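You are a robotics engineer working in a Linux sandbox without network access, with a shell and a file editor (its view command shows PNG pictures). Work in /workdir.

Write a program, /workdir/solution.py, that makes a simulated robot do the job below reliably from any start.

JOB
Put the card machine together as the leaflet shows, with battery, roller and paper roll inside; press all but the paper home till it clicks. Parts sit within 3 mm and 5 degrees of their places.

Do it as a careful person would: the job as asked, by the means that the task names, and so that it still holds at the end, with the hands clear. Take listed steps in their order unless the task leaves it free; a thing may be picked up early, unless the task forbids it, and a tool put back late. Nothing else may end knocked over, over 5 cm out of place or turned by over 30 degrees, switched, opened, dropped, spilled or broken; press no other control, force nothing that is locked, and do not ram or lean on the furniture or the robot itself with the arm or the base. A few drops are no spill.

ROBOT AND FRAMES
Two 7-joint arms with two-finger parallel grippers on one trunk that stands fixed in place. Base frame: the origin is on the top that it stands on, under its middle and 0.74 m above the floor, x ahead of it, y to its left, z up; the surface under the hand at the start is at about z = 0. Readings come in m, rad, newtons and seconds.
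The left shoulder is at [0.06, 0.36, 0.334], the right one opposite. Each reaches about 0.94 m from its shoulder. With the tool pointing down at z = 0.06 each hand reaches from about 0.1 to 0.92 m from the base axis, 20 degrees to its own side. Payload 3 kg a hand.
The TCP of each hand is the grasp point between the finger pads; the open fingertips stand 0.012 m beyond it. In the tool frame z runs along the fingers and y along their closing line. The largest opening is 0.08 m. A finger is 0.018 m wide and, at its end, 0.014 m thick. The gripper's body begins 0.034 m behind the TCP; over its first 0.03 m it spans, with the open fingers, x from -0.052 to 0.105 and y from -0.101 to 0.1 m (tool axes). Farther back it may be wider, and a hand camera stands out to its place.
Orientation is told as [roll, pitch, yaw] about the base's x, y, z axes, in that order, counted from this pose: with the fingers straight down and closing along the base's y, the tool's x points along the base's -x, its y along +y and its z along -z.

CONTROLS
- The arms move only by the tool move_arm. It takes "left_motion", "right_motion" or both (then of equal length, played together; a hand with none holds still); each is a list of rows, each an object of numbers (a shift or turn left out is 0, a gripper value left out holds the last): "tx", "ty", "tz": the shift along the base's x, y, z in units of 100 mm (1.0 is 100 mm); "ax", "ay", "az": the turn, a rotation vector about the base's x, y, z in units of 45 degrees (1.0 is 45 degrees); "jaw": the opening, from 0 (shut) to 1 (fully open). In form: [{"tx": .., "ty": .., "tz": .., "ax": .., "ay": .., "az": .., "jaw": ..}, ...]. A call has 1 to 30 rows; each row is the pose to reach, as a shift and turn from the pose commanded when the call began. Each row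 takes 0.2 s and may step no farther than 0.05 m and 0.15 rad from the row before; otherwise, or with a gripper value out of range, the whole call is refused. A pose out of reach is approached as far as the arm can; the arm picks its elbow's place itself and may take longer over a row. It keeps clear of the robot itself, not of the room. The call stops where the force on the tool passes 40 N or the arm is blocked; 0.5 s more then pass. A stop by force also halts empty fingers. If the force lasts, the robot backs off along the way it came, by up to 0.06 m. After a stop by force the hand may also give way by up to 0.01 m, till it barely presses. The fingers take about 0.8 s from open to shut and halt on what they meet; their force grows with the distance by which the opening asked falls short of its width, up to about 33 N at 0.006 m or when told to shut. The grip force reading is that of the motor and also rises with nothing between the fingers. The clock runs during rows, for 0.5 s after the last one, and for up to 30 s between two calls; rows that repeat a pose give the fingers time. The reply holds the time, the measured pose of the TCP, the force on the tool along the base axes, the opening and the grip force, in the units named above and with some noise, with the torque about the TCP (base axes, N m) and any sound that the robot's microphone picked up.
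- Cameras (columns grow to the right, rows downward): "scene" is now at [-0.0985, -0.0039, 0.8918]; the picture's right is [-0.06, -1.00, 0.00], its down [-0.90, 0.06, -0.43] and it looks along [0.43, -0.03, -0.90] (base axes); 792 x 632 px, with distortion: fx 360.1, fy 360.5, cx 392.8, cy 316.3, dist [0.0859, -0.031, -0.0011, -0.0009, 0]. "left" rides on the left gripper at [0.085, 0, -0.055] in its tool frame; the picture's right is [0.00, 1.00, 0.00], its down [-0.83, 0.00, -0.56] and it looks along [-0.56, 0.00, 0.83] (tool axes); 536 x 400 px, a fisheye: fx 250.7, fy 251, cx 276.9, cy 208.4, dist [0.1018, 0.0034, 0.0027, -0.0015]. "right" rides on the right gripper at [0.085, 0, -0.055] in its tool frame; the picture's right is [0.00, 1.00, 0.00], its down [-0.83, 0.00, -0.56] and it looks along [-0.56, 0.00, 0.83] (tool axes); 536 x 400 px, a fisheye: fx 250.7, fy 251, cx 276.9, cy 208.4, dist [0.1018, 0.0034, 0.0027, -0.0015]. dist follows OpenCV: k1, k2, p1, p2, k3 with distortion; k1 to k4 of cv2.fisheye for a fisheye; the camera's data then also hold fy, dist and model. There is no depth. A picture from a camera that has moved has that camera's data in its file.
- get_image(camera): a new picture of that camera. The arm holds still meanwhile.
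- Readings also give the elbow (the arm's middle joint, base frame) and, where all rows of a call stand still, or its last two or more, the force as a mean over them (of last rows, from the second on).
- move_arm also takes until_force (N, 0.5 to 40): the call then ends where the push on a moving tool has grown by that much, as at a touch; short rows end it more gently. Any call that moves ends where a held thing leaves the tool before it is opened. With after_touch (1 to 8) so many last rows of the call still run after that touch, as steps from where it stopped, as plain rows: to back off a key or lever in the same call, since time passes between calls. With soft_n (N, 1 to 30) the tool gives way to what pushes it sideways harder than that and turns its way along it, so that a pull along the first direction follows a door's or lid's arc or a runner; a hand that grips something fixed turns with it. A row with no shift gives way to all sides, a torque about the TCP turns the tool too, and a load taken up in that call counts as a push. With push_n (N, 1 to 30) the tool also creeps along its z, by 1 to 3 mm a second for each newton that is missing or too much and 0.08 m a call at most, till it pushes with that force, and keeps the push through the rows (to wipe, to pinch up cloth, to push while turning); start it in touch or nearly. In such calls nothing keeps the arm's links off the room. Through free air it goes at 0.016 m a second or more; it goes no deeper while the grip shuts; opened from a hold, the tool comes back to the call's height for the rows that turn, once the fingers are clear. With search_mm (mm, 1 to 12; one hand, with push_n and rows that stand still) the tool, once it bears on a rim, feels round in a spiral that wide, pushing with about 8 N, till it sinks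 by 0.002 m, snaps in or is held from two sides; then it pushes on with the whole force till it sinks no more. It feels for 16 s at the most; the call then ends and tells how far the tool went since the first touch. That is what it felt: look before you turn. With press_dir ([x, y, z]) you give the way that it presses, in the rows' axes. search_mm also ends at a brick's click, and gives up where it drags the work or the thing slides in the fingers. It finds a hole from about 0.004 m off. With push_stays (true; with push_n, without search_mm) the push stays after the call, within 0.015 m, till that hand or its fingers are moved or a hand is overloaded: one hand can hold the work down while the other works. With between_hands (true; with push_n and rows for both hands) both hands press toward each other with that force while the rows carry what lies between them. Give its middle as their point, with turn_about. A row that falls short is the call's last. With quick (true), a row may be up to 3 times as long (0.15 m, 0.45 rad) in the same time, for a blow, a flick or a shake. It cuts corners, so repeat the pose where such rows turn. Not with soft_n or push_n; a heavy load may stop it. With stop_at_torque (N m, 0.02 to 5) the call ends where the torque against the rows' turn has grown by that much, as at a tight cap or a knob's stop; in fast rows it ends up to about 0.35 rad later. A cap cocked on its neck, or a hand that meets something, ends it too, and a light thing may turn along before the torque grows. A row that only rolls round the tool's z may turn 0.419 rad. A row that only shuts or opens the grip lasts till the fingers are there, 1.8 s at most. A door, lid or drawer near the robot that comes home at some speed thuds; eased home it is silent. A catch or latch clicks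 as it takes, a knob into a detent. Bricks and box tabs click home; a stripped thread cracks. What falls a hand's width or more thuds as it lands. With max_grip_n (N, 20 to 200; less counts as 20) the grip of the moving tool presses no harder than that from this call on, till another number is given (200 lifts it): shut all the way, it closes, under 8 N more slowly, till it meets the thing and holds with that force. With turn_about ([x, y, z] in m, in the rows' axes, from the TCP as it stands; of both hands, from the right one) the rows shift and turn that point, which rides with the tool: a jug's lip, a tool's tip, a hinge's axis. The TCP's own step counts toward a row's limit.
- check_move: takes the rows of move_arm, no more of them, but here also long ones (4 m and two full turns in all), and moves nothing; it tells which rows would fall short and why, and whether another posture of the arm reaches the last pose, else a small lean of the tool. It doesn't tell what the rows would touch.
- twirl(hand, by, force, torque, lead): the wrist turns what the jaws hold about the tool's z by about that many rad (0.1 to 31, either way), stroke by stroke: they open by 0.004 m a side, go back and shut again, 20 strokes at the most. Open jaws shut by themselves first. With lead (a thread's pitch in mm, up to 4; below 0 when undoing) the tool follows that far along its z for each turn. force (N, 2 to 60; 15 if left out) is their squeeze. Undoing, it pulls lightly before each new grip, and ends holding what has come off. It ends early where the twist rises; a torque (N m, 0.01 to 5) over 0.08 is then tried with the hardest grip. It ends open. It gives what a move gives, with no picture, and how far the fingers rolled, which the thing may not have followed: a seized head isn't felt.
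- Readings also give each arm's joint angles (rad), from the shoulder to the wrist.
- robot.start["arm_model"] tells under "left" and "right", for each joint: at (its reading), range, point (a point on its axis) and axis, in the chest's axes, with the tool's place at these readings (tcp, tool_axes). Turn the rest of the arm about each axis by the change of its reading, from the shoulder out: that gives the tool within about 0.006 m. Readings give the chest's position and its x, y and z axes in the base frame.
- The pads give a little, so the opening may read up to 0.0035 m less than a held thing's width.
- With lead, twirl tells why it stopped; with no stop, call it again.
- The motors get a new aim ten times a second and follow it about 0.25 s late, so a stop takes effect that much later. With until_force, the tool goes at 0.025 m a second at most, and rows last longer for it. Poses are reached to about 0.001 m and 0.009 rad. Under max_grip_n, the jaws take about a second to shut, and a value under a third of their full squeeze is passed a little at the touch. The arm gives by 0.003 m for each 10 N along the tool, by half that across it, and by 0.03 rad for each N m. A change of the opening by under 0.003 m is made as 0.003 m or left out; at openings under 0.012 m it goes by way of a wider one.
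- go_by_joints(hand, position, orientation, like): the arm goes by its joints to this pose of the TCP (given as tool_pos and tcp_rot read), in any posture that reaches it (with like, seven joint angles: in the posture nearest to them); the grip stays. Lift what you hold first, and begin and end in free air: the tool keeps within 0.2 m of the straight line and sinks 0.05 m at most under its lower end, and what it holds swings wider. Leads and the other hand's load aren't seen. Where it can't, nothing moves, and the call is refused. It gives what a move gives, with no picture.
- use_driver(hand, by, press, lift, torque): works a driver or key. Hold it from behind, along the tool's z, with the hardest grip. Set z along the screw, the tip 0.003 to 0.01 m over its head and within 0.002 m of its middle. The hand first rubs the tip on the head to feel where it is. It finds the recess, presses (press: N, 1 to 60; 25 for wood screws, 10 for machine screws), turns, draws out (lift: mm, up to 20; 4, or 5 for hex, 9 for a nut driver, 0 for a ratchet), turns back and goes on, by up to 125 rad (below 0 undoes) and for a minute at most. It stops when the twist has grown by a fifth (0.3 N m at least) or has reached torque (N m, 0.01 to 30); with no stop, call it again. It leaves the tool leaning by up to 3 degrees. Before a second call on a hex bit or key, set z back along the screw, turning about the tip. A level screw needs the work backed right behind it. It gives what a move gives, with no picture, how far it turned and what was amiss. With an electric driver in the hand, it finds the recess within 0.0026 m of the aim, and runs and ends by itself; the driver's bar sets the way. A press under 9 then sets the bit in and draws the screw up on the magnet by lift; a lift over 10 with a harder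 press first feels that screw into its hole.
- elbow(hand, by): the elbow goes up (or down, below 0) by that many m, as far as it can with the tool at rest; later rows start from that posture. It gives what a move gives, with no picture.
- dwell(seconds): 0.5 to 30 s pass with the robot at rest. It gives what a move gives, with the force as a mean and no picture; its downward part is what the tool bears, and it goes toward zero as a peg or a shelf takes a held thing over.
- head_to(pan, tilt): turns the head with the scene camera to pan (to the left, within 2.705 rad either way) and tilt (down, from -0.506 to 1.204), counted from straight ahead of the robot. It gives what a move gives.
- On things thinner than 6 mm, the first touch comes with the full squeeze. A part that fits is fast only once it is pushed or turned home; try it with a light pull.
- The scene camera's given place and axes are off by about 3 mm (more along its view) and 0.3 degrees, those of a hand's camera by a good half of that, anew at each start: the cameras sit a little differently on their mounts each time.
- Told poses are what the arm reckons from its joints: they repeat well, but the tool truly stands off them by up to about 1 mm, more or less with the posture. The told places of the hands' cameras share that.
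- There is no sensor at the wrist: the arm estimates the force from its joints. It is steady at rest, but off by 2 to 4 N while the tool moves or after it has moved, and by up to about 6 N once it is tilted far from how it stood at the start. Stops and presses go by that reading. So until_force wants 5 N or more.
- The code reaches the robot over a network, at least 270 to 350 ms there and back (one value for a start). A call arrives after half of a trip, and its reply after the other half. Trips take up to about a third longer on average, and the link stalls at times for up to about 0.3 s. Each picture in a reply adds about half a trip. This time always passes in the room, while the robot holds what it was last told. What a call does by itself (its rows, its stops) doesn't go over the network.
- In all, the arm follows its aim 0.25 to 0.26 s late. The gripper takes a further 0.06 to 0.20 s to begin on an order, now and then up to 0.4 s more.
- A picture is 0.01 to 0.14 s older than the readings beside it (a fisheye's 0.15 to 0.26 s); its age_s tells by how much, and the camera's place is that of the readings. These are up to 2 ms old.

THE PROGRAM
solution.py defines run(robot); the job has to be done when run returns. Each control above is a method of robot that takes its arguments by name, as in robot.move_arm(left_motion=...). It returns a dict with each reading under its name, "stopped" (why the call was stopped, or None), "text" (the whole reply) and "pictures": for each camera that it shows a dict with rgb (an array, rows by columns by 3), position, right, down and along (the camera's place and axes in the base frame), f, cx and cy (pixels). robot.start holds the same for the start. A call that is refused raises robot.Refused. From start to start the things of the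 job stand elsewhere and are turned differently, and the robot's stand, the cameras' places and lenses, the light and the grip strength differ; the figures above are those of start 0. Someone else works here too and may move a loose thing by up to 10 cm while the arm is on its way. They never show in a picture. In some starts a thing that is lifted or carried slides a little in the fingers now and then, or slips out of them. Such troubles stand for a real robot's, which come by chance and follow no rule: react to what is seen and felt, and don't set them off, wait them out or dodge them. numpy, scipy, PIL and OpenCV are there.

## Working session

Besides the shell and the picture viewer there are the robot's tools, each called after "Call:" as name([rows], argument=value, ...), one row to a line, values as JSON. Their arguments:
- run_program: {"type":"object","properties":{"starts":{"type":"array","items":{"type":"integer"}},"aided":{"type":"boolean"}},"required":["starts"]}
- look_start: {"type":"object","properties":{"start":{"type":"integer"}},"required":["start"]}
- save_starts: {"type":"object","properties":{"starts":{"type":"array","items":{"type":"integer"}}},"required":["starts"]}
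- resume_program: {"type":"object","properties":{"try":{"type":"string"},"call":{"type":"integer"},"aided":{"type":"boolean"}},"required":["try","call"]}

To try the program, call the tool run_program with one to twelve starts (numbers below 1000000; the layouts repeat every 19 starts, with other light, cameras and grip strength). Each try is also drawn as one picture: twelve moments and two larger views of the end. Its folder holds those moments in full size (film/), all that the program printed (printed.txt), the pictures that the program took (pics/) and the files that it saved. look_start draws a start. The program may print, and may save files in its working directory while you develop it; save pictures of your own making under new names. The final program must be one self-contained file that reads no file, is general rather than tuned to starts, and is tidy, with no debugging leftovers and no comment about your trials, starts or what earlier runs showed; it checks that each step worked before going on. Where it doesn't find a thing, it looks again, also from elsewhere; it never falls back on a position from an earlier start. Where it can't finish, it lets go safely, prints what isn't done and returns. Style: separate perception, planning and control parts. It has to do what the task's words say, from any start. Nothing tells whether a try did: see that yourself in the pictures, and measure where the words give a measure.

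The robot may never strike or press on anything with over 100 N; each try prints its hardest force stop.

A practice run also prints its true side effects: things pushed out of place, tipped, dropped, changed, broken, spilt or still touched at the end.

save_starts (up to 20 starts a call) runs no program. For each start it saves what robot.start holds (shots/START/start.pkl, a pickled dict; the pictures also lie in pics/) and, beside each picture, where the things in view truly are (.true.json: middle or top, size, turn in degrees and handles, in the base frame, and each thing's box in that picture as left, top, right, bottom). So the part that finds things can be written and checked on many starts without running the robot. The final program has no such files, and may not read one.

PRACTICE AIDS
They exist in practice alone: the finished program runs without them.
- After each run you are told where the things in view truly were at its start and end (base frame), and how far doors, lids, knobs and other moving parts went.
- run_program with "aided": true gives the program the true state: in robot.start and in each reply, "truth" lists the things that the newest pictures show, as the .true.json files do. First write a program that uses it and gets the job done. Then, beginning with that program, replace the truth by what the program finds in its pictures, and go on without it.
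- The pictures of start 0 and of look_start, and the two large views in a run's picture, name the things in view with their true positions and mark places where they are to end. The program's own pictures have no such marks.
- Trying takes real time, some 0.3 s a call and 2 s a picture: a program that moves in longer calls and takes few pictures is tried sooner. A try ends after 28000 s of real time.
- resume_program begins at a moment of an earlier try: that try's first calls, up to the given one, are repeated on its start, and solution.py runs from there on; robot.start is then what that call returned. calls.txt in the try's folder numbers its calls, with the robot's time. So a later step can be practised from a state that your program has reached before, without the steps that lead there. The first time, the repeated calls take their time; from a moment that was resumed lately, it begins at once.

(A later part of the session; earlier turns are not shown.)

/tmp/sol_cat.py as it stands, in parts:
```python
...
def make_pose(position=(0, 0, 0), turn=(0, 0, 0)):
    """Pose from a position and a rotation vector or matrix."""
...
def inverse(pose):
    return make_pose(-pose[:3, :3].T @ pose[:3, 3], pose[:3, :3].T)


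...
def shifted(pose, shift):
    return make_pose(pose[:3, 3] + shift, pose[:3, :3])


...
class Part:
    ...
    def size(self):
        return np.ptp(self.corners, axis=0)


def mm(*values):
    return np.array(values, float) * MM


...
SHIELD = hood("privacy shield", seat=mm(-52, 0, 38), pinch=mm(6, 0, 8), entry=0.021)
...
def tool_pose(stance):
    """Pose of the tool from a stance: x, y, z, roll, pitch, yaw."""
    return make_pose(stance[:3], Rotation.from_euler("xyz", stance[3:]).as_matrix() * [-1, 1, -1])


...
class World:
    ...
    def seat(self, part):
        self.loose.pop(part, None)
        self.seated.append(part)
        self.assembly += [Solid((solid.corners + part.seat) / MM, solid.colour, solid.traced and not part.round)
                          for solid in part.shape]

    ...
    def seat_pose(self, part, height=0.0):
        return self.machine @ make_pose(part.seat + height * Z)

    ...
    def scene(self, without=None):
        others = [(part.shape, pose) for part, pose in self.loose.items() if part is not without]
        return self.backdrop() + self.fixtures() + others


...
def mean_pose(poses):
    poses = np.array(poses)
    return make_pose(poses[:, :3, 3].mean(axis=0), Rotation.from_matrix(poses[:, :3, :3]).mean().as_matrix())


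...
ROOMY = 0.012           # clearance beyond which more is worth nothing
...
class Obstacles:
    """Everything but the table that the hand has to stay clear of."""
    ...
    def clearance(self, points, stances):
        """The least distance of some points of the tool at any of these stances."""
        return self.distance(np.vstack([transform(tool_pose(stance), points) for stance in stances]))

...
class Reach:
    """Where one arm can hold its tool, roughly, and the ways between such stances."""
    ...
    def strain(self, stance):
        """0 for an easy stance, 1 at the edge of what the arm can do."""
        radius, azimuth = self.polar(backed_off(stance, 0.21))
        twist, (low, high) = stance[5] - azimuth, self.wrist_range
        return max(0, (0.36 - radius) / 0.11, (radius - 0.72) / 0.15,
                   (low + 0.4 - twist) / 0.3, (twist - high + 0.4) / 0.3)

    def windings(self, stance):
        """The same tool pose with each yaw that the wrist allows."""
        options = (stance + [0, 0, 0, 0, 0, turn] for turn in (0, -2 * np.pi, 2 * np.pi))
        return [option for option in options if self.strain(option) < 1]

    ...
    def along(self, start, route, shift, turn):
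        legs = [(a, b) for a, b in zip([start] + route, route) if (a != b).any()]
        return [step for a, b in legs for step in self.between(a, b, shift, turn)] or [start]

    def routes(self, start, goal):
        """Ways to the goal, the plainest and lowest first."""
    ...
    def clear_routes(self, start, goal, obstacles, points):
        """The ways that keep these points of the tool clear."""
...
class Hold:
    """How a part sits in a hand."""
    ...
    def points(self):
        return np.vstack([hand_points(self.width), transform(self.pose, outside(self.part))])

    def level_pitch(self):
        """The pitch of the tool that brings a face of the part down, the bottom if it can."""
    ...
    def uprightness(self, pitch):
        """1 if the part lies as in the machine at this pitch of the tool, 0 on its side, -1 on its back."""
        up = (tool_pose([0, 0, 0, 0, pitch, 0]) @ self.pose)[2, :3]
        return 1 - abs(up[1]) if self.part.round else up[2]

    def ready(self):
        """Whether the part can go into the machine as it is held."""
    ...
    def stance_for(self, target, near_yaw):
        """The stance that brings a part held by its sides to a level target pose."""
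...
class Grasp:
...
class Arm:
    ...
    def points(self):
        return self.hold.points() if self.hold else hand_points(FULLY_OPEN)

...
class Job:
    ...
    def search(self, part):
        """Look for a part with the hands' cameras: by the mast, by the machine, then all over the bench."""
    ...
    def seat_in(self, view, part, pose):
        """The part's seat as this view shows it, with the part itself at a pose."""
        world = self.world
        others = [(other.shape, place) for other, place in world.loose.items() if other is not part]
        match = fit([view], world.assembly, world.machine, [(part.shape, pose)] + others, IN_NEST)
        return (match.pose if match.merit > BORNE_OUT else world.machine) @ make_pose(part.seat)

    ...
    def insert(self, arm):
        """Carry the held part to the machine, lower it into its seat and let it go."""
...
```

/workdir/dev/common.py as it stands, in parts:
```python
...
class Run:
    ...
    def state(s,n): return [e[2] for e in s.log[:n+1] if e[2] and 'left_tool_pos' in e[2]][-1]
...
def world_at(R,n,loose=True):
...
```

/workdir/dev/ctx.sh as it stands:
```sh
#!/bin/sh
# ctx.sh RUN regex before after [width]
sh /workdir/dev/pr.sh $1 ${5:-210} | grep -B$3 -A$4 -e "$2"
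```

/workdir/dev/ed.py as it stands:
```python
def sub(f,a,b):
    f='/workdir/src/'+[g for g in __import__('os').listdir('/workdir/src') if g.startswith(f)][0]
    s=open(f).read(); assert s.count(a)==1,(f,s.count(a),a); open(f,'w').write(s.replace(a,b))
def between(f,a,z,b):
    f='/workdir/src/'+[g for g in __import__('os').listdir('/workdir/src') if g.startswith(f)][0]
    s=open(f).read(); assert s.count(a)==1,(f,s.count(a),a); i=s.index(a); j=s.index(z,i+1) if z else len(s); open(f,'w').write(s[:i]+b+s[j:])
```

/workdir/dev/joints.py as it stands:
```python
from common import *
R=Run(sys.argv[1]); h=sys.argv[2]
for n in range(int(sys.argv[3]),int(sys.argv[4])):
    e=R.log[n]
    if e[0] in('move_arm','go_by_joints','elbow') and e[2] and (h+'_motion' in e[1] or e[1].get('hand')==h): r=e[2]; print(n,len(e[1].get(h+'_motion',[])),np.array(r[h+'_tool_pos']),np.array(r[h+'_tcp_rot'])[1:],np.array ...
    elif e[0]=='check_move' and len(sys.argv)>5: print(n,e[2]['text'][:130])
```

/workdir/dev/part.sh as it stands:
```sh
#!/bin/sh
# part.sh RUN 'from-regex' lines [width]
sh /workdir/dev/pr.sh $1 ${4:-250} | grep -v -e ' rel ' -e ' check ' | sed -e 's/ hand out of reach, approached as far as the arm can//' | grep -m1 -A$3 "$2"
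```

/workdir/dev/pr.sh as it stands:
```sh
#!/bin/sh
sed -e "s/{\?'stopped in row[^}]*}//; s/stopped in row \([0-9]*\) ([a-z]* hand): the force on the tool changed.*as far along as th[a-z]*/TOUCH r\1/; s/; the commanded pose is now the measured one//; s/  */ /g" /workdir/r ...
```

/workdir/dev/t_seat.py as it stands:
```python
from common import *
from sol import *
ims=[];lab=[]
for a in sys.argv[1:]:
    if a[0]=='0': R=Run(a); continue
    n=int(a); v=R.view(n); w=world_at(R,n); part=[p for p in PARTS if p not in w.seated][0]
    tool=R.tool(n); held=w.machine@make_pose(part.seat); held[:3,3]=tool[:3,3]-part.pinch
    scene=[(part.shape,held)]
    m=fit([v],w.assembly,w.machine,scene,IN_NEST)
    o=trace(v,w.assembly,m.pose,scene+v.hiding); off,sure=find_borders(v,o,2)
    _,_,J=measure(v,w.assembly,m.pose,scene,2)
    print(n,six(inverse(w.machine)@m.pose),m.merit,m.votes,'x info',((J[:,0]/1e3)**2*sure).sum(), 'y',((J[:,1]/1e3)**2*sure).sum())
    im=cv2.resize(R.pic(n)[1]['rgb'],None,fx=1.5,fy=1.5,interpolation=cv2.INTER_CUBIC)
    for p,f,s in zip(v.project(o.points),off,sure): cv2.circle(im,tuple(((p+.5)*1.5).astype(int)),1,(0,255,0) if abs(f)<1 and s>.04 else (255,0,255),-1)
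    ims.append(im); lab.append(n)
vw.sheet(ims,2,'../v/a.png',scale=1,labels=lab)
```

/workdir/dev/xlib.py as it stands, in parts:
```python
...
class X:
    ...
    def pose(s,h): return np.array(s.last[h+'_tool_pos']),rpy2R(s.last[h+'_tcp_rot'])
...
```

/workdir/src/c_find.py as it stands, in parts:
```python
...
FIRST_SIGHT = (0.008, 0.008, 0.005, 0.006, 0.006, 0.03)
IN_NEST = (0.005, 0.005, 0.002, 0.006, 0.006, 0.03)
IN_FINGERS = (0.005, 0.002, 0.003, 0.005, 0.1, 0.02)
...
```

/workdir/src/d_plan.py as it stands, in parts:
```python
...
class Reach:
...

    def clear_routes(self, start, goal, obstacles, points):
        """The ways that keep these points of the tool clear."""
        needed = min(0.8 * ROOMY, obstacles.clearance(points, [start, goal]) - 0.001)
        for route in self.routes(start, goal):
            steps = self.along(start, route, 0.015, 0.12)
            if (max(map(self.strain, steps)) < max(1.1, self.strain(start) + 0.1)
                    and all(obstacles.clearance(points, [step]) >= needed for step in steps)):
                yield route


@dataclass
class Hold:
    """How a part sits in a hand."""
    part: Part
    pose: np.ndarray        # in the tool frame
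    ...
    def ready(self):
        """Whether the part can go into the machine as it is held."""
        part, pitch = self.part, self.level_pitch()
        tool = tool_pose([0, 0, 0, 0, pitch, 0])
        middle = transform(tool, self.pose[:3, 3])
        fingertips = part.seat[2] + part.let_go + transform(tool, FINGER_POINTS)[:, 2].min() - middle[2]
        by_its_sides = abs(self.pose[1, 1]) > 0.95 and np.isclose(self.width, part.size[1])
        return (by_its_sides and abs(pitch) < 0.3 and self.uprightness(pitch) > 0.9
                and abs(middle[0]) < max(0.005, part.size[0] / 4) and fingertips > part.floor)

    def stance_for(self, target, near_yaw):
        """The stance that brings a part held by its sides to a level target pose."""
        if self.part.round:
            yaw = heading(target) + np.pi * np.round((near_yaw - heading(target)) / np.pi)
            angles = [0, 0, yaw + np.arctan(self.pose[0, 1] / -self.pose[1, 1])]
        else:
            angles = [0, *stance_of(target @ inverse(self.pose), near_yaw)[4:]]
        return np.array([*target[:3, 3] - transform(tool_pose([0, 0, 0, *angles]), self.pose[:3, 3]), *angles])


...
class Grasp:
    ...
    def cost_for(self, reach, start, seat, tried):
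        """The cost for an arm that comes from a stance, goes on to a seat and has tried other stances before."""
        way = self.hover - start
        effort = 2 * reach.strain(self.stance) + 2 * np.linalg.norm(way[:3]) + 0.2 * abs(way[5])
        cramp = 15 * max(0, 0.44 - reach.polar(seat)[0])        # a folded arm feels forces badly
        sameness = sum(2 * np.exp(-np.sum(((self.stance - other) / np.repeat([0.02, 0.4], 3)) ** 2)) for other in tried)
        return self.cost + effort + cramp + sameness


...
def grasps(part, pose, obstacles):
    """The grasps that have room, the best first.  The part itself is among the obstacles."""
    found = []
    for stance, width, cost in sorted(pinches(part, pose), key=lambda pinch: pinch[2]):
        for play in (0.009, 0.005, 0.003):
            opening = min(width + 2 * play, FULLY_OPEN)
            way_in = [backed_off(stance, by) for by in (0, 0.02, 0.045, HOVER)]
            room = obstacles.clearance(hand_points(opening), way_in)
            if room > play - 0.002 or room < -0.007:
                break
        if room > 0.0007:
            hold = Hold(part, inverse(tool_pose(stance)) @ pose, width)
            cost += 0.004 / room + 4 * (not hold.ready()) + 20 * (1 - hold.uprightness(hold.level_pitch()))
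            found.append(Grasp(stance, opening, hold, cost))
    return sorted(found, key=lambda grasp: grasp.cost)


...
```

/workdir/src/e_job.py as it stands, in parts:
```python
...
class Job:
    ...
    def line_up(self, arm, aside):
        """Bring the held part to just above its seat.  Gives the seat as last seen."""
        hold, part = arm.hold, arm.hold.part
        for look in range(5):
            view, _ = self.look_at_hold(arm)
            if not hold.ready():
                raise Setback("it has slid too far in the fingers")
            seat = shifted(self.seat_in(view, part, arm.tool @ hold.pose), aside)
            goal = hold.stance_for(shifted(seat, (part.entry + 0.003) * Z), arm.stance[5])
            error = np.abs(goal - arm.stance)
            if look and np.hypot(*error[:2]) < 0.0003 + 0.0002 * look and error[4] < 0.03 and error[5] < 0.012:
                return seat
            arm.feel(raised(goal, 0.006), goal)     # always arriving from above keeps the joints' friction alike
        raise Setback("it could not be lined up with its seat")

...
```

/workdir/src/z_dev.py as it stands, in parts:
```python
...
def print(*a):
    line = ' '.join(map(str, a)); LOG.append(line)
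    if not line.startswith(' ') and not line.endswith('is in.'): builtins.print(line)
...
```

View /workdir/v/a.png

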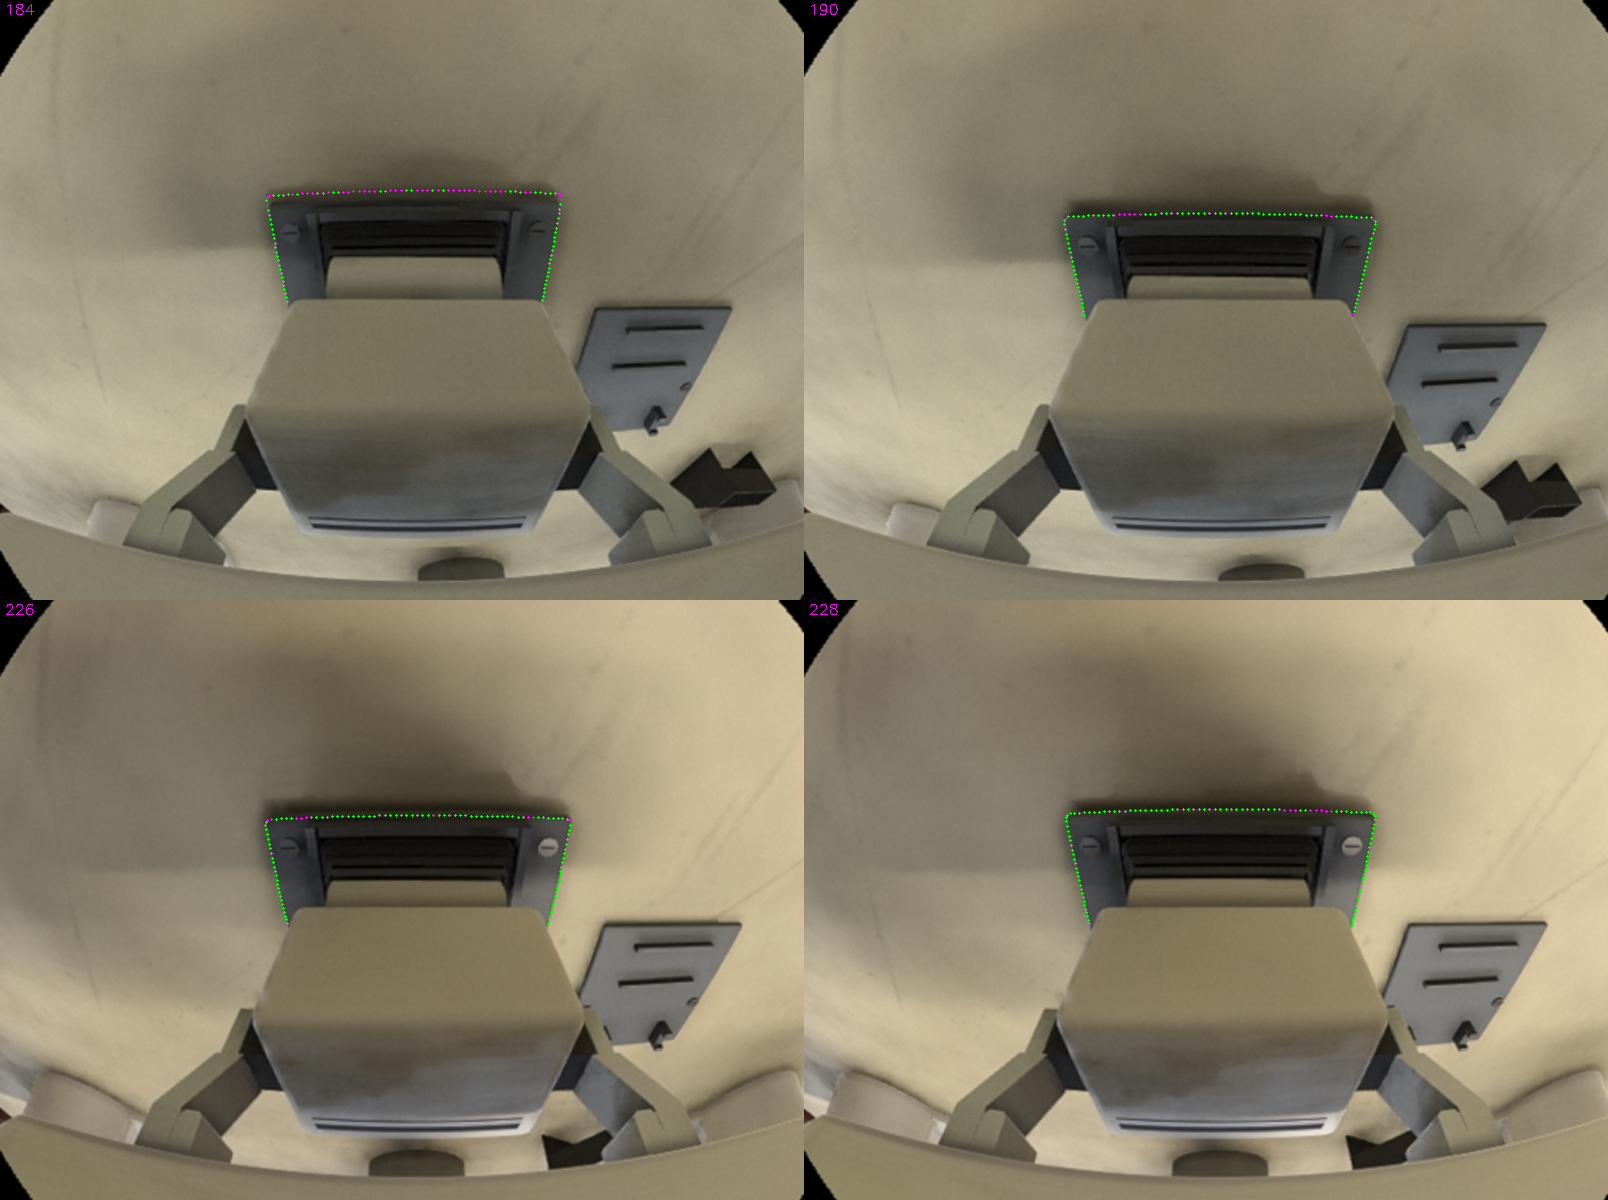

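```bash
cd /workdir/dev && echo 27; sh ctx.sh 012_start27 'not go home' 34 3 190 | grep -v ' hold '; echo 28; sh ctx.sh 012_start28 'met something' 6 3;  sh ctx.sh 012_start28 'squarely' 4 3; echo 31; sh ctx.sh 012_start31 'squarely' 4 3;
```

```text
27
 #143 grasp roller right [355.8 27.31 14.5 0. 0. 89.78] open 0.068 cost 3.6 legs 3 ([0.355, 0.031, 0.004], 89.0, 0)
 #146 found rol:0.87@355,31,89
 #147 grasp roller right [354.59 26.56 14.5 0. 0. 88.93] open 0.068 cost 3.6 legs 3 ([0.355, 0.031, 0.004], 89.0, 0)
 rel [ 0.49 -0.81 28.83 0.17 0.1 0.15] mach [-0.16 0.31 -0.04 -0.29 0.01 -0.01]
 #156 t383.0 right {'until_force': 9} [0.31, 0.1014, 0.0486] [0.0, 0.004, -0.007] F [-3.2, 1.8, 4.4] gap 0.0571 TOUCH 
 rel [-0.05 0.28 14.12 0.64 -0.25 0.06] mach [-0.24 0.71 0.02 -0.41 -0.04 0.02]
 #159 t387.2 right {'until_force': 9} [0.3102, 0.1008, 0.0486] [0.0, -0.003, -0.002] F [-2.9, 2.9, 4.5] gap 0.0571 TOUCH 
 #160 t388.7 right {'until_force': 13} [0.3101, 0.1009, 0.0486] [0.0, -0.003, 0.0] F [-3.0, 1.9, 4.2] gap 0.0571 TOUCH 
 rel [-0.62 -1.14 30.56 0.38 -0.26 0.05] mach [-0.06 0.62 0.17 -0.39 -0.02 -0.01]
 #163 t393.4 right {'until_force': 9} [0.3098, 0.1009, 0.0486] [-0.001, 0.004, -0.002] F [-3.3, 2.6, 5.4] gap 0.0571 TOUCH 
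 rel [-0.41 0.09 13.92 0.42 0.31 0.14] mach [-0.08 0.7 0.07 -0.42 -0.02 0.01]
 #166 t397.7 right {'until_force': 9} [0.3093, 0.1013, 0.0486] [0.002, -0.004, 0.0] F [-3.0, 2.4, 4.9] gap 0.0571 TOUCH 
 rel [-0.73 0.12 13.74 0.53 -0.1 0.09] mach [ 0.01 0.8 0.28 -0.42 -0.02 0.06]
 #169 t401.9 right {'until_force': 9} [0.3097, 0.1009, 0.0486] [0.001, 0.0, 0.0] F [-3.7, 2.6, 6.4] gap 0.0571 TOUCH 
 #170 t403.4 right {'until_force': 13} [0.3096, 0.1009, 0.0486] [0.001, 0.0, -0.001] F [-3.1, 2.3, 5.4] gap 0.0571 TOUCH 
 rel [-1.55 0.2 30.83 0.46 -0.11 0.07] mach [-0.08 0.51 0.01 -0.41 -0.01 0.04]
 #173 t408.0 right {'until_force': 9} [0.3117, 0.1003, 0.0485] [0.0, 0.0, -0.001] F [-3.0, 1.3, 3.5] gap 0.0571 TOUCH 
 rel [ 1.65 0.11 13.84 0.4 0.52 -0.38] mach [-0.09 0.58 0.04 -0.4 -0. 0.03]
 #176 t412.2 right {'until_force': 9} [0.3112, 0.1016, 0.0485] [0.0, -0.007, 0.0] F [-3.6, 0.8, 3.8] gap 0.0571 TOUCH 
 rel [ 1.34 0.79 13.83 0.53 0.23 -0.15] mach [-0.14 0.43 0.08 -0.41 0. 0.02]
 #179 t416.3 right {'until_force': 9} [0.3118, 0.1007, 0.0484] [0.002, -0.005, -0.005] F [-2.4, 1.7, 2.7] gap 0.0571 TOUCH 
 rel [ 1.55 0.09 13.82 0.48 -0.22 -0.11] mach [-0.06 0.44 0.02 -0.37 -0.01 -0.01]
 #182 t420.1 right {'until_force': 9} [0.312, 0.1007, 0.0483] [0.0, 0.005, -0.003] F [-2.9, 1.1, 2.9] gap 0.0571 TOUCH 
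 #183 t421.6 right {'until_force': 13} [0.3119, 0.1008, 0.0483] [0.0, 0.005, -0.005] F [-3.8, -0.1, 2.3] gap 0.0571 TOUCH 
The roller: it would not go home.
 #195 found cov:0.62@409,-211,-73 pri:0.61@379,-110,-69 pap:0.65@88,-51,61 rol:0.50@320,241,-0
 #196 grasp roller right [319.75 240.85 14.5 0. 0. -0.24] open 0.076 cost 2.2 legs 4 ([0.32, 0.24, 0.004], 0.0, 0)
 #199 found rol:0.89@319,240,-0
28
The battery is in.
 #59 found cov:0.61@464,-172,-166 key:0.42@324,231,-89 scr:0.51@402,64,-104 pri:0.66@316,-309,-74 pap:0.60@165,-104,29 rol:0.22@276,73,106
 #60 grasp keypad left [323.91 230.55 18.15 0. 0. -89.15] open 0.078 cost 0.8 legs 3 ([0.323, 0.23, 0.011], -87.0, 0)
 #62 found key:0.96@323,230,-88 scr:0.88@401,63,-103 rol:0.96@273,73,110
 #63 grasp keypad left [323.01 230.38 18.15 -0. 0. -87.63] open 0.078 cost 0.8 legs 3 ([0.323, 0.23, 0.011], -87.0, 0)
 #65 t159.6 left {'until_force': 9} [0.3226, 0.23, 0.0661] [-0.002, 0.0, -1.531] F [-1.4, -1.8, 1.6] gap 0.0799 None {'left hand out of reach, approached as far as the arm can': "row 8 (row 8: the arm would mee
The keypad: the fingers met something on their way down.
 #66 t160.8 left {} [0.3229, 0.2302, 0.0678] [-0.002, 0.0, -1.531] F [-1.0, -1.0, 1.3] gap 0.0799 None {'left hand out of reach, approached as far as the arm can': 'row 1 (row 1: joint 4 at its end (1 is at the
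 #71 found cov:0.56@464,-172,-166 key:0.40@324,231,-89 scr:0.52@402,64,-104 pri:0.67@316,-309,-74 pap:0.62@164,-102,30 rol:0.22@274,73,106
 #72 grasp keypad right [323.91 230.71 18.15 0. -0. 90.77] open 0.078 cost 0.8 legs 3 ([0.323, 0.23, 0.011], -87.0, 0)
 #100 found cov:0.59@464,-172,-167 scr:0.53@402,64,-104 pri:0.68@316,-309,-74 pap:0.57@164,-102,29 rol:0.21@274,72,106
 #101 grasp screen left [ 402.11 63.55 16.1 -0. -0. -103.87] open 0.078 cost 0.7 legs 3 ([0.401, 0.064, 0.01], -103.0, 0)
 #103 found scr:0.99@401,64,-103 rol:0.97@274,73,111
 #104 grasp screen left [ 401.33 63.58 16.09 -0. 0. -103.42] open 0.078 cost 0.7 legs 3 ([0.401, 0.064, 0.01], -103.0, 0)
The screen: the fingers did not close on it squarely.
 #113 found cov:0.57@464,-172,-167 scr:0.59@447,126,-105 pri:0.67@316,-309,-74 pap:0.66@164,-102,30 rol:0.23@275,73,106
 #114 grasp screen left [ 446.82 126. 16.1 -0. -0. -105.38] open 0.078 cost 0.7 legs 3 ([0.446, 0.126, 0.01], -107.0, 0)
 #116 found scr:1.00@446,126,-107 rol:0.96@274,73,112
31
 #33 found cov:0.63@290,-333,47 key:0.34@429,91,107 scr:0.39@285,138,-90 bat:0.94@342,243,165 pri:0.61@79,-161,51 pap:0.68@444,-132,15
 #34 grasp battery right [341.87 242.81 17. -0. 0. -15.19] open 0.054 cost 1.1 legs 4 ([0.344, 0.243, 0.006], 164.0, 0)
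 #37 found key:0.94@430,90,107 scr:0.95@285,138,-92 bat:0.99@345,243,164
 #38 grasp battery right [344.82 243.47 16.99 -0. 0. -15.58] open 0.054 cost 1.1 legs 3 ([0.344, 0.243, 0.006], 164.0, 0)
The battery: the fingers did not close on it squarely.
 #48 found cov:0.63@290,-333,47 key:0.35@429,91,107 scr:0.39@285,138,-90 bat:0.91@324,335,164 pri:0.61@79,-161,51 pap:0.67@444,-132,15
 #49 grasp battery right [323.63 335.29 17. -0. 0. -15.9 ] open 0.054 cost 1.1 legs 4 ([0.327, 0.336, 0.006], 162.0, 0)
 #52 found key:0.94@429,90,107 scr:0.91@284,138,-92 bat:0.96@327,336,162
```

```bash
cd /workdir/dev && echo 27; sh part.sh 012_start27 'paper roll is in' 48 200 | grep -v -e TOUCH; echo 31; sh part.sh 012_start31 'cover is in' 30 200 | grep -v -e TOUCH
```

```text
27
The paper roll is in.
 #276 found cov:0.65@409,-211,-73 pri:0.61@379,-110,-69
 #277 grasp printer cover right [ 409.37 -211.14 30. -0. 0. -72.95] open 0.080 cost 1.1 legs 3 ([0.409, -0.211, 0.02], -70.0, 0)
 #279 found cov:0.83@409,-211,-70 pri:0.96@379,-109,-68
 #280 grasp printer cover right [ 409.24 -210.75 30.01 -0. 0. -70.14] open 0.080 cost 1.1 legs 3 ([0.409, -0.211, 0.02], -70.0, 0)
 #285 hold [-0.36 0.45 -9.3 -0. 0.27 -0.02] 0.82
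 #287 t665.2 right {} [0.4151, -0.1507, 0.1] [-0.003, 0.002, -0.969] F [-4.4, -1.6, 4.3] gap 0.0211 stopped in row 4 (right hand): the held thing left the tool 
The printer cover: it slipped out of the fingers.
 #292 found cov:0.36@430,-192,179 pri:0.67@379,-110,-69
 #293 grasp printer cover right [ 430.19 -191.57 30. -0. -0. -0.67] open 0.080 cost 1.2 legs 3 ([0.432, -0.189, 0.022], -172.0, 176)
 #295 found pri:1.00@379,-109,-68
 #298 tumbled [ 427.4 -189.4 20.7 -179.9 -0.1 -172.1] tilt 180 0.97 325 ([0.432, -0.189, 0.022], -172.0, 176)
 #299 grasp printer cover right [ 427.37 -189.35 36.71 -0.1 44.62 -82.14] open 0.068 cost 28.2 legs 3 ([0.432, -0.189, 0.022], -172.0, 176)
 #301 found cov:1.00@427,-191,-172 pri:0.95@378,-110,-67
 #304 tumbled [ 427.4 -190.4 20.4 179.8 -0.2 -172. ] tilt 180 0.95 261 ([0.432, -0.189, 0.022], -172.0, 176)
 #305 grasp printer cover right [ 427.43 -190.49 36.42 -0.32 44.91 -82.19] open 0.068 cost 28.2 legs 3 ([0.432, -0.189, 0.022], -172.0, 176)
 #310 hold [ 11.39 0.17 -11.41 -135.31 -0.03 -90.05] 0.93
 #312 t754.9 right {} [0.4202, -0.2293, 0.071] [-0.005, 0.33, -1.262] F [-0.7, 0.5, 3.3] gap 0.0059 stopped in row 5 (right hand): the held thing left the tool 
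The printer cover: it slipped out of the fingers.
 #317 found cov:0.53@425,-240,-151 pri:0.60@379,-110,-69
 #318 grasp printer cover right [ 425.17 -239.97 30. 0. -0. 28.61] open 0.080 cost 1.1 legs 3 ([0.426, -0.239, 0.02], -156.0, 180)
 #320 found pri:1.00@379,-110,-68
 #323 tumbled [ 424.7 -239.1 20.5 -179.6 0.3 -155.6] tilt 180 0.96 312 ([0.426, -0.239, 0.02], -156.0, 180)
 #324 grasp printer cover right [ 424.63 -239.05 36.53 0.4 44.32 -65.37] open 0.068 cost 28.2 legs 3 ([0.426, -0.239, 0.02], -156.0, 180)
 #326 found cov:1.00@425,-240,-156 pri:0.96@379,-110,-67
 #329 tumbled [ 424.9 -239.8 20.5 -179.9 -0.5 -155.5] tilt 180 0.97 275 ([0.426, -0.239, 0.02], -156.0, 180)
 #330 grasp printer cover right [ 425.04 -239.75 36.48 -0.66 44.55 -65.97] open 0.068 cost 28.2 legs 3 ([0.426, -0.239, 0.02], -156.0, 180)
 #335 hold [ 11.54 0.37 -11.19 -135.31 -0.05 -90.04] 0.88
 #345 found cov:0.26@474,-270,-31 pri:0.60@379,-110,-69
 #346 grasp printer cover right [ 474.3 -270.3 30. 0. -0. -30.88] open 0.080 cost 1.1 legs 3 ([0.463, -0.259, 0.036], 57.0, 90)
 #348 found 
 #351 tumbled [ 462.2 -258.5 35.6 -89.7 -0.6 -121.2] tilt 90 0.86 275 ([0.463, -0.259, 0.036], 57.0, 90)
 #352 grasp printer cover right [ 462.26 -258.09 67.05 -0.86 44.38 -31.82] open 0.076 cost 7.8 legs 3 ([0.463, -0.259, 0.036], 57.0, 90)
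 #354 found cov:0.20@450,-251,148 pri:0.89@379,-111,-68
 #357 tumbled [ 458.3 -258.5 31.3 94.2 2.2 58.6] tilt 94 0.85 223 ([0.463, -0.259, 0.036], 57.0, 90)
 #358 grasp printer cover right [ 460.9 -258.72 62.7 -3.36 48.88 -33.98] open 0.076 cost 8.1 legs 3 ([0.463, -0.259, 0.036], 57.0, 90)
 #363 hold [ 24.17 2.1 -22.1 45.1 0.43 90.61] 0.86
 #373 found cov:0.71@495,-281,61 pri:0.60@379,-110,-69
 #374 grasp printer cover right [ 495.17 -281.23 30. 0. -0. 60.57] open 0.080 cost 1.1 legs 3 ([0.494, -0.281, 0.02], 59.0, 0)
 #376 found cov:0.91@494,-281,59 pri:0.98@379,-110,-68
 #379 tumbled [ 493.8 -281.1 20.3 -0.6 0.6 58.5] tilt 1 0.85 352 ([0.494, -0.281, 0.02], 59.0, 0)
 #380 grasp printer cover right [ 493.78 -281.01 30.32 -0.57 0.55 58.48] open 0.080 cost 1.2 legs 3 ([0.494, -0.281, 0.02], 59.0, 0)
 #385 hold [ 0.32 0.34 -9.8 0. -0.2 -0.05] 0.87
 #388 hold [ 0.31 0.64 -9.8 0.01 -0.03 -0.06] 0.95
 #390 hold [ 0.3 0.61 -9.66 0.01 0.14 -0.05] 0.92
 #392 t1025.7 right {'push_n': 14} [0.3334, 0.1009, 0.0473] [-0.004, 0.002, 0.0] F [-4.4, -2.4, 14.9] gap 0.0709 None 
 #393 t1027.7 right {'push_n': 22} [0.3335, 0.1007, 0.0465] [-0.007, 0.003, 0.0] F [-5.8, -6.1, 21.9] gap 0.0709 None {'heard': 'snap'}
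 #397 seated [ 0.01 0.06 0.26 0.09 0.07 -0.11] 0.97 ([0.334, 0.1, 0.036], 0.0, 0)
The printer cover is in.
31
The printer cover is in.
 #268 found pri:0.62@79,-161,51
 #269 grasp privacy shield left [ 82.46 -156.1 30. 0. -7.45 -129.42] open 0.077 cost 1.6 legs 3 ([0.078, -0.161, 0.022], 51.0, 0)
 #272 found pri:0.98@78,-160,50
 #273 grasp privacy shield left [ 82.21 -155.86 29.98 -0. -7.45 -129.52] open 0.077 cost 1.6 legs 3 ([0.078, -0.161, 0.022], 51.0, 0)
 #277 t673.1 left {} [0.0855, -0.1507, 0.074] [-0.002, -0.131, -2.258] F [-0.3, 0.3, -0.3] gap 0.0406 stopped in row 4 (left hand): the held thing left the tool 
The privacy shield: it slipped out of the fingers.
 #283 found pri:0.77@73,-170,47
 #284 grasp privacy shield left [ 76.79 -165.97 30. 0. -7.45 -132.78] open 0.077 cost 1.6 legs 3 ([0.072, -0.17, 0.022], 47.0, 0)
 #287 found pri:0.98@72,-170,47
 #290 tumbled [ 72. -170.5 21.6 0.1 -0.2 46.7] tilt 0 0.98 419 ([0.072, -0.17, 0.022], 47.0, 0)
 #291 grasp privacy shield left [ 76.07 -166.18 29.61 -0.14 -7.3 -133.28] open 0.077 cost 1.5 legs 3 ([0.072, -0.17, 0.022], 47.0, 0)
 #296 hold [ 4.64 0.3 -8.37 0. -7.23 179.94] 0.97
The privacy shield: there is no clear way.
 #308 found pri:0.71@300,-259,47
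 #309 grasp privacy shield left [ 303.86 -254.17 30. 0. 0. -132.91] open 0.077 cost 1.0 legs 4 ([0.3, -0.26, 0.022], 47.0, 0)
 #312 found pri:1.00@300,-260,47
 #315 tumbled [ 300.2 -260. 21.7 -0.1 -0.1 47. ] tilt 0 1.0 436 ([0.3, -0.26, 0.022], 47.0, 0)
 #316 grasp privacy shield left [ 304.3 -255.65 29.72 0.06 0.11 -133.06] open 0.077 cost 1.0 legs 3 ([0.3, -0.26, 0.022], 47.0, 0)
 #321 hold [ 6.01 0.23 -7.42 -0. 0.06 179.99] 0.95
 #324 hold [ 5.72 -0.01 -7.55 0.01 0.24 -179.97] 0.99
 #326 hold [ 5.59 0.05 -7.56 0.01 0.24 -179.97] 1.0
 #328 hold [ 5.86 0.08 -7.54 0.02 0.23 -179.96] 0.99
 #330 t838.1 left {'push_n': 14} [0.2248, -0.0003, 0.0456] [0.004, 0.007, 3.14] F [1.2, 4.1, 14.2] gap 0.0674 None {'heard': 'snap'}
 #334 seated [-0.1 -0.02 0.34 -0.01 -0.52 -0.09] 0.88 ([0.218, 0.0, 0.038], 0.0, 0)
The privacy shield is in.
The card machine is together.
cpu 226 calls 339
```

```bash
cd /workdir/dev && sh ctx.sh 012_start31 'no clear way' 5 3 330; python joints.py 012_start31 left 292 310; cat > t_way.py <<'EOF'
from common import *
from sol import *
R=Run('012_start31'); n=296; w=world_at(R,n); st=R.state(n); h='left'
reach=Reach(R.log[0][2]['arm_model'][h]); s0=np.r_[st[h+'_tool_pos'],st[h+'_tcp_rot']]
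hold=Hold(SHIELD,inverse(tool_pose(np.zeros(6)))@make_pose(mm(4.64,.3,-8.37),Rotation.from_euler('xyz',[0,-7.23,179.94],degrees=True).as_matrix()),.067)
over=w.seat_pose(SHIELD,.035); goals=[s for yaw in (0,np.pi) for s in reach.windings(hold.stance_for(over,yaw))]
ob=Obstacles(w.scene(SHIELD)); print(s0,goals)
for g in goals[:1]:
    print(ob.clearance(hold.points(),[s0])*1e3,ob.clearance(hold.points(),[g])*1e3)
    for r in reach.routes(s0,g):
        steps=reach.along(s0,r,.015,.12); c=[ob.clearance(hold.points(),[s]) for s in steps]; k=np.argmin(c); print(len(r),round(max(map(reach.strain,steps)),2),round(c[k]*1e3,1),k,steps[k])
EOF
python t_way.py
```

```text
 #284 grasp privacy shield left [ 76.79 -165.97 30. 0. -7.45 -132.78] open 0.077 cost 1.6 legs 3 ([0.072, -0.17, 0.022], 47.0, 0)
 #287 found pri:0.98@72,-170,47
 #290 tumbled [ 72. -170.5 21.6 0.1 -0.2 46.7] tilt 0 0.98 419 ([0.072, -0.17, 0.022], 47.0, 0)
 #291 grasp privacy shield left [ 76.07 -166.18 29.61 -0.14 -7.3 -133.28] open 0.077 cost 1.5 legs 3 ([0.072, -0.17, 0.022], 47.0, 0)
 #296 hold [ 4.64 0.3 -8.37 0. -7.23 179.94] 0.97
The privacy shield: there is no clear way.
 #308 found pri:0.71@300,-259,47
 #309 grasp privacy shield left [ 303.86 -254.17 30. 0. 0. -132.91] open 0.077 cost 1.0 legs 4 ([0.3, -0.26, 0.022], 47.0, 0)
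 #312 found pri:1.00@300,-260,47
292 4 [ 0.08 -0.16  0.1 ] [-0.12 -2.33] [ 0.52  0.52  0.91  2.34 -0.69  0.48 -0.36] [0.2  0.2  0.58]
293 21 [ 0.08 -0.17  0.03] [-0.12 -2.33] [ 0.74  0.68  0.66  2.26 -0.88  0.38 -0.22] [0.21 0.15 0.54]
294 1 [ 0.08 -0.17  0.03] [-0.12 -2.33] [ 0.74  0.68  0.66  2.26 -0.88  0.38 -0.22] [0.21 0.15 0.54]
295 4 [ 0.08 -0.16  0.07] [-0.12 -2.33] [ 0.62  0.58  0.8   2.31 -0.77  0.44 -0.3 ] [0.21 0.18 0.57]
297 3 [ 0.08 -0.16  0.09] [-0.12 -2.33] [ 0.57  0.55  0.85  2.33 -0.72  0.46 -0.34] [0.2  0.19 0.57]
298 4 [ 0.1  -0.14  0.1 ] [-0.12 -2.33] [ 0.45  0.49  0.92  2.4  -0.68  0.45 -0.41] [0.2  0.22 0.59]
300 11 [ 0.3  -0.26  0.06] [-0.13 -2.32] [ 0.5   0.92  0.74  1.75 -0.7   0.72 -0.76] [0.29 0.17 0.48]
301 10 [ 0.3  -0.26  0.03] [-0.13 -2.32] [ 0.53  0.97  0.7   1.73 -0.73  0.68 -0.75] [0.29 0.16 0.46]
302 1 [ 0.3  -0.26  0.03] [-0.13 -2.32] [ 0.53  0.97  0.7   1.73 -0.73  0.68 -0.75] [0.29 0.16 0.46]
303 4 [ 0.31 -0.25  0.1 ] [-0.13 -2.32] [ 0.44  0.82  0.8   1.8  -0.64  0.77 -0.8 ] [0.28 0.19 0.51]
305 22 [0.49 0.36 0.36] [-0.03 -0.43] [-0.63 -0.48  0.56  2.41  0.29  1.14 -0.68] [0.02 0.27 0.65]
306 7 [0.42 0.46 0.42] [ 0.   -0.01] [-0.78 -0.65  0.41  2.4   0.25  1.35 -0.52] [-0.01  0.24  0.63]
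307 0 [0.3  0.67 0.36] [0.  0.9] [-0.59 -0.52 -0.28  2.5  -0.15  1.16  0.12] [-0.03  0.33  0.65]
[ 0.08 -0.16  0.07 -0.   -0.12 -2.33] [array([ 0.22,  0.  ,  0.08,  0.  , -0.13, -3.14]), array([ 0.22,  0.  ,  0.08,  0.  , -0.13, -3.14])]
12.0 12.0
3 0 5.1 5 [ 0.14 -0.11  0.08 -0.   -0.12 -2.61]
4 0 -11.9 22 [ 0.3   0.04  0.07  0.    0.   -2.73]
5 0 -13.5 22 [ 0.3   0.04  0.07  0.    0.   -2.33]
3 0 4.6 1 [ 0.08 -0.16  0.1  -0.   -0.12 -2.33]
4 0 4.6 1 [ 0.08 -0.16  0.1  -0.   -0.12 -2.33]
5 0 4.6 1 [ 0.08 -0.16  0.1  -0.   -0.12 -2.33]
3 0 4.6 1 [ 0.08 -0.16  0.1  -0.   -0.12 -2.33]
4 0 4.6 1 [ 0.08 -0.16  0.1  -0.   -0.12 -2.33]
5 0 4.6 1 [ 0.08 -0.16  0.1  -0.   -0.12 -2.33]
3 0 4.3 1 [ 0.08 -0.16  0.1  -0.   -0.12 -2.33]
4 0 4.3 1 [ 0.08 -0.16  0.1  -0.   -0.12 -2.33]
5 0 4.3 1 [ 0.08 -0.16  0.1  -0.   -0.12 -2.33]
3 0 4.5 4 [ 0.09 -0.16  0.15 -0.   -0.12 -2.33]
4 0 4.5 4 [ 0.09 -0.16  0.15 -0.   -0.12 -2.33]
5 0 4.5 4 [ 0.09 -0.16  0.15 -0.   -0.12 -2.33]
3 0 4.3 4 [ 0.09 -0.16  0.14 -0.   -0.12 -2.33]
4 0 4.3 4 [ 0.09 -0.16  0.14 -0.   -0.12 -2.33]
5 0 4.3 4 [ 0.09 -0.16  0.14 -0.   -0.12 -2.33]
```

```bash
cd /workdir/dev && cat > /tmp/e4.py <<'EOF'
import sys; sys.path.insert(0,'/workdir/dev')
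from ed import *
between('d','    def clear_routes(','\n\n@dataclass\nclass Hold','''    def clear_routes(self, start, goal, obstacles, points):
        """The ways that keep these points of the tool clear, the tight ones last."""
        at_ends, tight = obstacles.clearance(points, [start, goal]) - 0.001, []
        for route in self.routes(start, goal):
            steps = self.along(start, route, 0.015, 0.12)
            if max(map(self.strain, steps)) < max(1.1, self.strain(start) + 0.1):
                room = min(obstacles.clearance(points, [step]) for step in steps)
                if room >= min(at_ends, 0.8 * ROOMY):
                    yield route
                elif room >= min(at_ends, 0.002):
                    tight.append(route)
        yield from tight
''')
sub('d','abs(middle[0]) < max(0.005, part.size[0] / 4)','abs(middle[0]) < 0.27 * part.size[0]')
sub('d','''        way = self.hover - start
        effort = 2 * reach.strain(self.stance) + 2 * np.linalg.norm(way[:3]) + 0.2 * abs(way[5])
''','''        way, strain = self.hover - start, reach.strain(self.stance)
        effort = 2 * strain + 8 * strain ** 2 + 2 * np.linalg.norm(way[:3]) + 0.2 * abs(way[5])
''')
sub('d','''    def stance_for(self, target, near_yaw):''','''    def cost(self):
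        """How much trouble this hold promises.  The camera had better be over the machine than beyond its end."""
        looks_outward = not self.part.round and self.pose[0, 0] * self.part.seat[0] > 0.02
        return 20 * (1 - self.uprightness(self.level_pitch())) + (1.2 * looks_outward if self.ready() else 4)

    def stance_for(self, target, near_yaw):''')
sub('d','''            cost += 0.004 / room + 4 * (not hold.ready()) + 20 * (1 - hold.uprightness(hold.level_pitch()))
            found.append(Grasp(stance, opening, hold, cost))''','''            found.append(Grasp(stance, opening, hold, cost + 0.004 / room + hold.cost()))''')
EOF
python /tmp/e4.py; cat > t_mach.py <<'EOF'
import re,glob,numpy as np,collections
D=collections.defaultdict(list)
for f in sorted(glob.glob('/workdir/runs/01[12]*/dev.txt')):
    key=None; cur=[]
    for l in open(f):
        m=re.search(r'grasp (.*) (left|right) ',l)
        if m: part=m.group(1); cur=None
        m=re.search(r' hold \[(.*?)\]',l)
        if m: h=np.array(m.group(1).split(),float); hold=True; continue
        m=re.search(r'mach \[(.*?)\]',l)
        if m and hold:
            if cur is None: cur=[]; D[part,abs(h[5])>90].append(cur)
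            cur.append(np.array(m.group(1).split(),float))
        hold=False
for k in sorted(D):
    A=np.vstack(D[k]); w=np.vstack([c-np.mean(c,0) for c in D[k]])
    print(k,len(D[k]),len(A),'mean',A[:,:2].mean(0).round(2),'sd',A[:,:2].std(0).round(2),'within',w[:,:2].std(0).round(2),'max',abs(A[:,:2]).max(0))
EOF
python t_mach.py
```

```text
('battery', np.False_) 10 26 mean [ 0.26 -0.02] sd [0.37 0.32] within [0.09 0.1 ] max [1.18 0.62]
('battery', np.True_) 10 27 mean [ 0.06 -0.29] sd [0.51 0.37] within [0.11 0.14] max [1.32 1.15]
('keypad', np.False_) 12 30 mean [0.24 0.  ] sd [0.43 0.35] within [0.12 0.1 ] max [0.89 0.69]
('keypad', np.True_) 8 20 mean [ 0.08 -0.11] sd [0.87 0.37] within [0.06 0.08] max [1.61 0.79]
('paper roll', np.False_) 5 12 mean [0.25 0.43] sd [0.38 0.5 ] within [0.1  0.08] max [0.92 1.29]
('paper roll', np.True_) 13 30 mean [ 0.55 -0.12] sd [0.6  0.71] within [0.1 0.1] max [1.56 1.48]
('printer cover', np.False_) 12 26 mean [0.14 0.11] sd [0.38 0.63] within [0.05 0.08] max [0.92 1.24]
('printer cover', np.True_) 8 27 mean [ 0.83 -0.02] sd [0.8  0.26] within [0.71 0.11] max [3.39 0.57]
('privacy shield', np.False_) 10 24 mean [0.34 0.13] sd [0.6  0.39] within [0.12 0.07] max [1.37 0.95]
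('privacy shield', np.True_) 8 18 mean [ 0.71 -0.24] sd [0.48 0.58] within [0.11 0.09] max [1.72 1.56]
('roller', np.False_) 11 36 mean [0.29 0.24] sd [0.57 0.39] within [0.09 0.1 ] max [1.48 0.87]
('roller', np.True_) 8 21 mean [0.28 0.25] sd [0.44 0.56] within [0.1  0.13] max [1.11 1.08]
('screen', np.False_) 10 21 mean [0.03 0.09] sd [0.61 0.49] within [0.09 0.07] max [1.18 0.88]
('screen', np.True_) 10 33 mean [ 0.42 -0.18] sd [0.8 0.4] within [0.48 0.1 ] max [1.8  1.13]
```

```bash
cd /workdir/dev && cat > /tmp/e5.py <<'EOF'
import sys; sys.path.insert(0,'/workdir/dev')
from ed import *
sub('d','self.pose[0, 0] * self.part.seat[0] > 0.02','self.pose[0, 0] * self.part.seat[0] > 0')
sub('c','IN_NEST = (0.005, 0.005, 0.002, 0.006, 0.006, 0.03)','IN_NEST = (0.0012, 0.0012, 0.001, 0.006, 0.006, 0.03)')
sub('e','''        """Bring the held part to just above its seat.  Gives the seat as last seen."""
        hold, part = arm.hold, arm.hold.part
''','''        """Bring the held part to just above its seat.  Gives the seat as seen from there."""
        hold, part, sightings = arm.hold, arm.hold.part, []
''')
sub('e','''            seat = shifted(self.seat_in(view, part, arm.tool @ hold.pose), aside)
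''','''            sightings.append(self.seat_in(view, part, arm.tool @ hold.pose))
            seat = shifted(mean_pose(sightings), aside)
''')
EOF
python /tmp/e5.py; python t_seat.py 012_start25 184 186 188 190 012_start31 226 228; for r in 012_start10 012_start20 012_start21; do echo $r; sh ctx.sh $r 'slipped' 2 6 180 | grep -v -e rel -e ' hold'; done
```

```text
184 [ 0.05  0.05 -0.12  0.    0.02  0.08] 0.780952380952381 59 x info 18.477908097988443 y 69.65163527648515
186 [ 0.21  0.03 -0.2  -0.    0.04 -0.  ] 0.9252336448598131 91 x info 31.160688161267828 y 73.7053054265293
188 [ 0.02  0.11 -0.15  0.    0.02  0.06] 0.6363636363636364 30 x info 19.1073632652115 y 76.54564428900488
190 [ 0.04  0.03 -0.05  0.    0.01  0.06] 0.5321100917431193 7 x info 21.55335788999363 y 76.3126382911686
226 [-0.11  0.01 -0.11 -0.    0.02 -0.04] 0.9099099099099099 91 x info 15.414721985911328 y 71.13117176902135
228 [ 0.01 -0.01 -0.14 -0.    0.02 -0.02] 0.7857142857142857 64 x info 14.538937856524509 y 73.39557921693796
012_start10
 #222 grasp privacy shield right [ 459.64 -358.99 29.98 0. 0. 51.24] open 0.077 cost 1.0 legs 3 ([0.456, -0.364, 0.022], 51.0, 0)
 #226 t542.3 right {} [0.4594, -0.3591, 0.0751] [0.003, 0.0, 0.897] F [1.4, -2.5, 1.4] gap 0.0408 stopped in row 4 (right hand): the held thing left the tool 
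The privacy shield: it slipped out of the fingers.
 #231 found pri:0.82@466,-363,28
 #232 grasp privacy shield right [ 471.65 -360.36 30. -0. -0. 28.24] open 0.077 cost 1.0 legs 3 ([0.467, -0.365, 0.022], 27.0, 0)
 #234 found pri:1.00@467,-365,27
 #237 tumbled [ 467.2 -364.7 21.8 -0.3 -0.2 26.6] tilt 0 0.99 503 ([0.467, -0.365, 0.022], 27.0, 0)
 #238 grasp privacy shield right [ 472.58 -361.97 29.79 -0.26 -0.17 26.61] open 0.077 cost 1.1 legs 3 ([0.467, -0.365, 0.022], 27.0, 0)
012_start20
 #73 t184.1 right {} [0.2642, 0.1079, 0.0634] [-0.002, -0.002, 2.597] F [1.2, 0.0, 0.9] gap 0.0 stopped in row 6 (right hand): the held thing left the tool 
The keypad: it slipped out of the fingers.
 #78 found cov:0.47@450,-209,-91 key:0.29@256,146,-41 scr:0.64@483,215,-135 pri:0.59@208,-167,177 pap:0.59@377,181,106 rol:0.46@473,65,29
 #79 grasp keypad right [256.46 146. 22.65 0. 0. 138.57] open 0.070 cost 2.1 legs 3 ([0.255, 0.145, 0.014], -40.0, 4)
 #82 found key:0.26@253,147,-39 pap:0.97@377,181,112
 #85 tumbled [255.4 144.5 13.9 -3.2 -3. -39.4] tilt 4 0.95 961 ([0.255, 0.145, 0.014], -40.0, 4)
 #86 grasp keypad right [255.39 145.07 21.91 3.22 3.03 140.57] open 0.070 cost 1.4 legs 3 ([0.255, 0.145, 0.014], -40.0, 4)
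012_start21
 #226 grasp printer cover right [ 411.56 -205.95 30.01 -0. 0. -3.54] open 0.080 cost 1.1 legs 3 ([0.411, -0.206, 0.02], -3.0, 0)
 #230 t487.7 right {} [0.4112, -0.206, 0.0751] [-0.003, 0.0, -0.066] F [0.8, -1.8, -0.2] gap 0.0559 stopped in row 4 (right hand): the held thing left the tool 
The printer cover: it slipped out of the fingers.
 #235 found cov:0.78@421,-164,-19 pri:0.61@269,-180,-80
 #236 grasp printer cover right [ 421.47 -163.89 30. 0. 0. -18.67] open 0.080 cost 1.1 legs 3 ([0.422, -0.165, 0.02], -21.0, 0)
 #238 found cov:0.96@423,-165,-21
 #241 tumbled [ 421.8 -164.6 20.4 0.2 1.2 -20.8] tilt 1 0.84 377 ([0.422, -0.165, 0.02], -21.0, 0)
 #242 grasp printer cover right [ 422.03 -164.73 30.39 0.21 1.24 -20.83] open 0.080 cost 1.2 legs 3 ([0.422, -0.165, 0.02], -21.0, 0)
```

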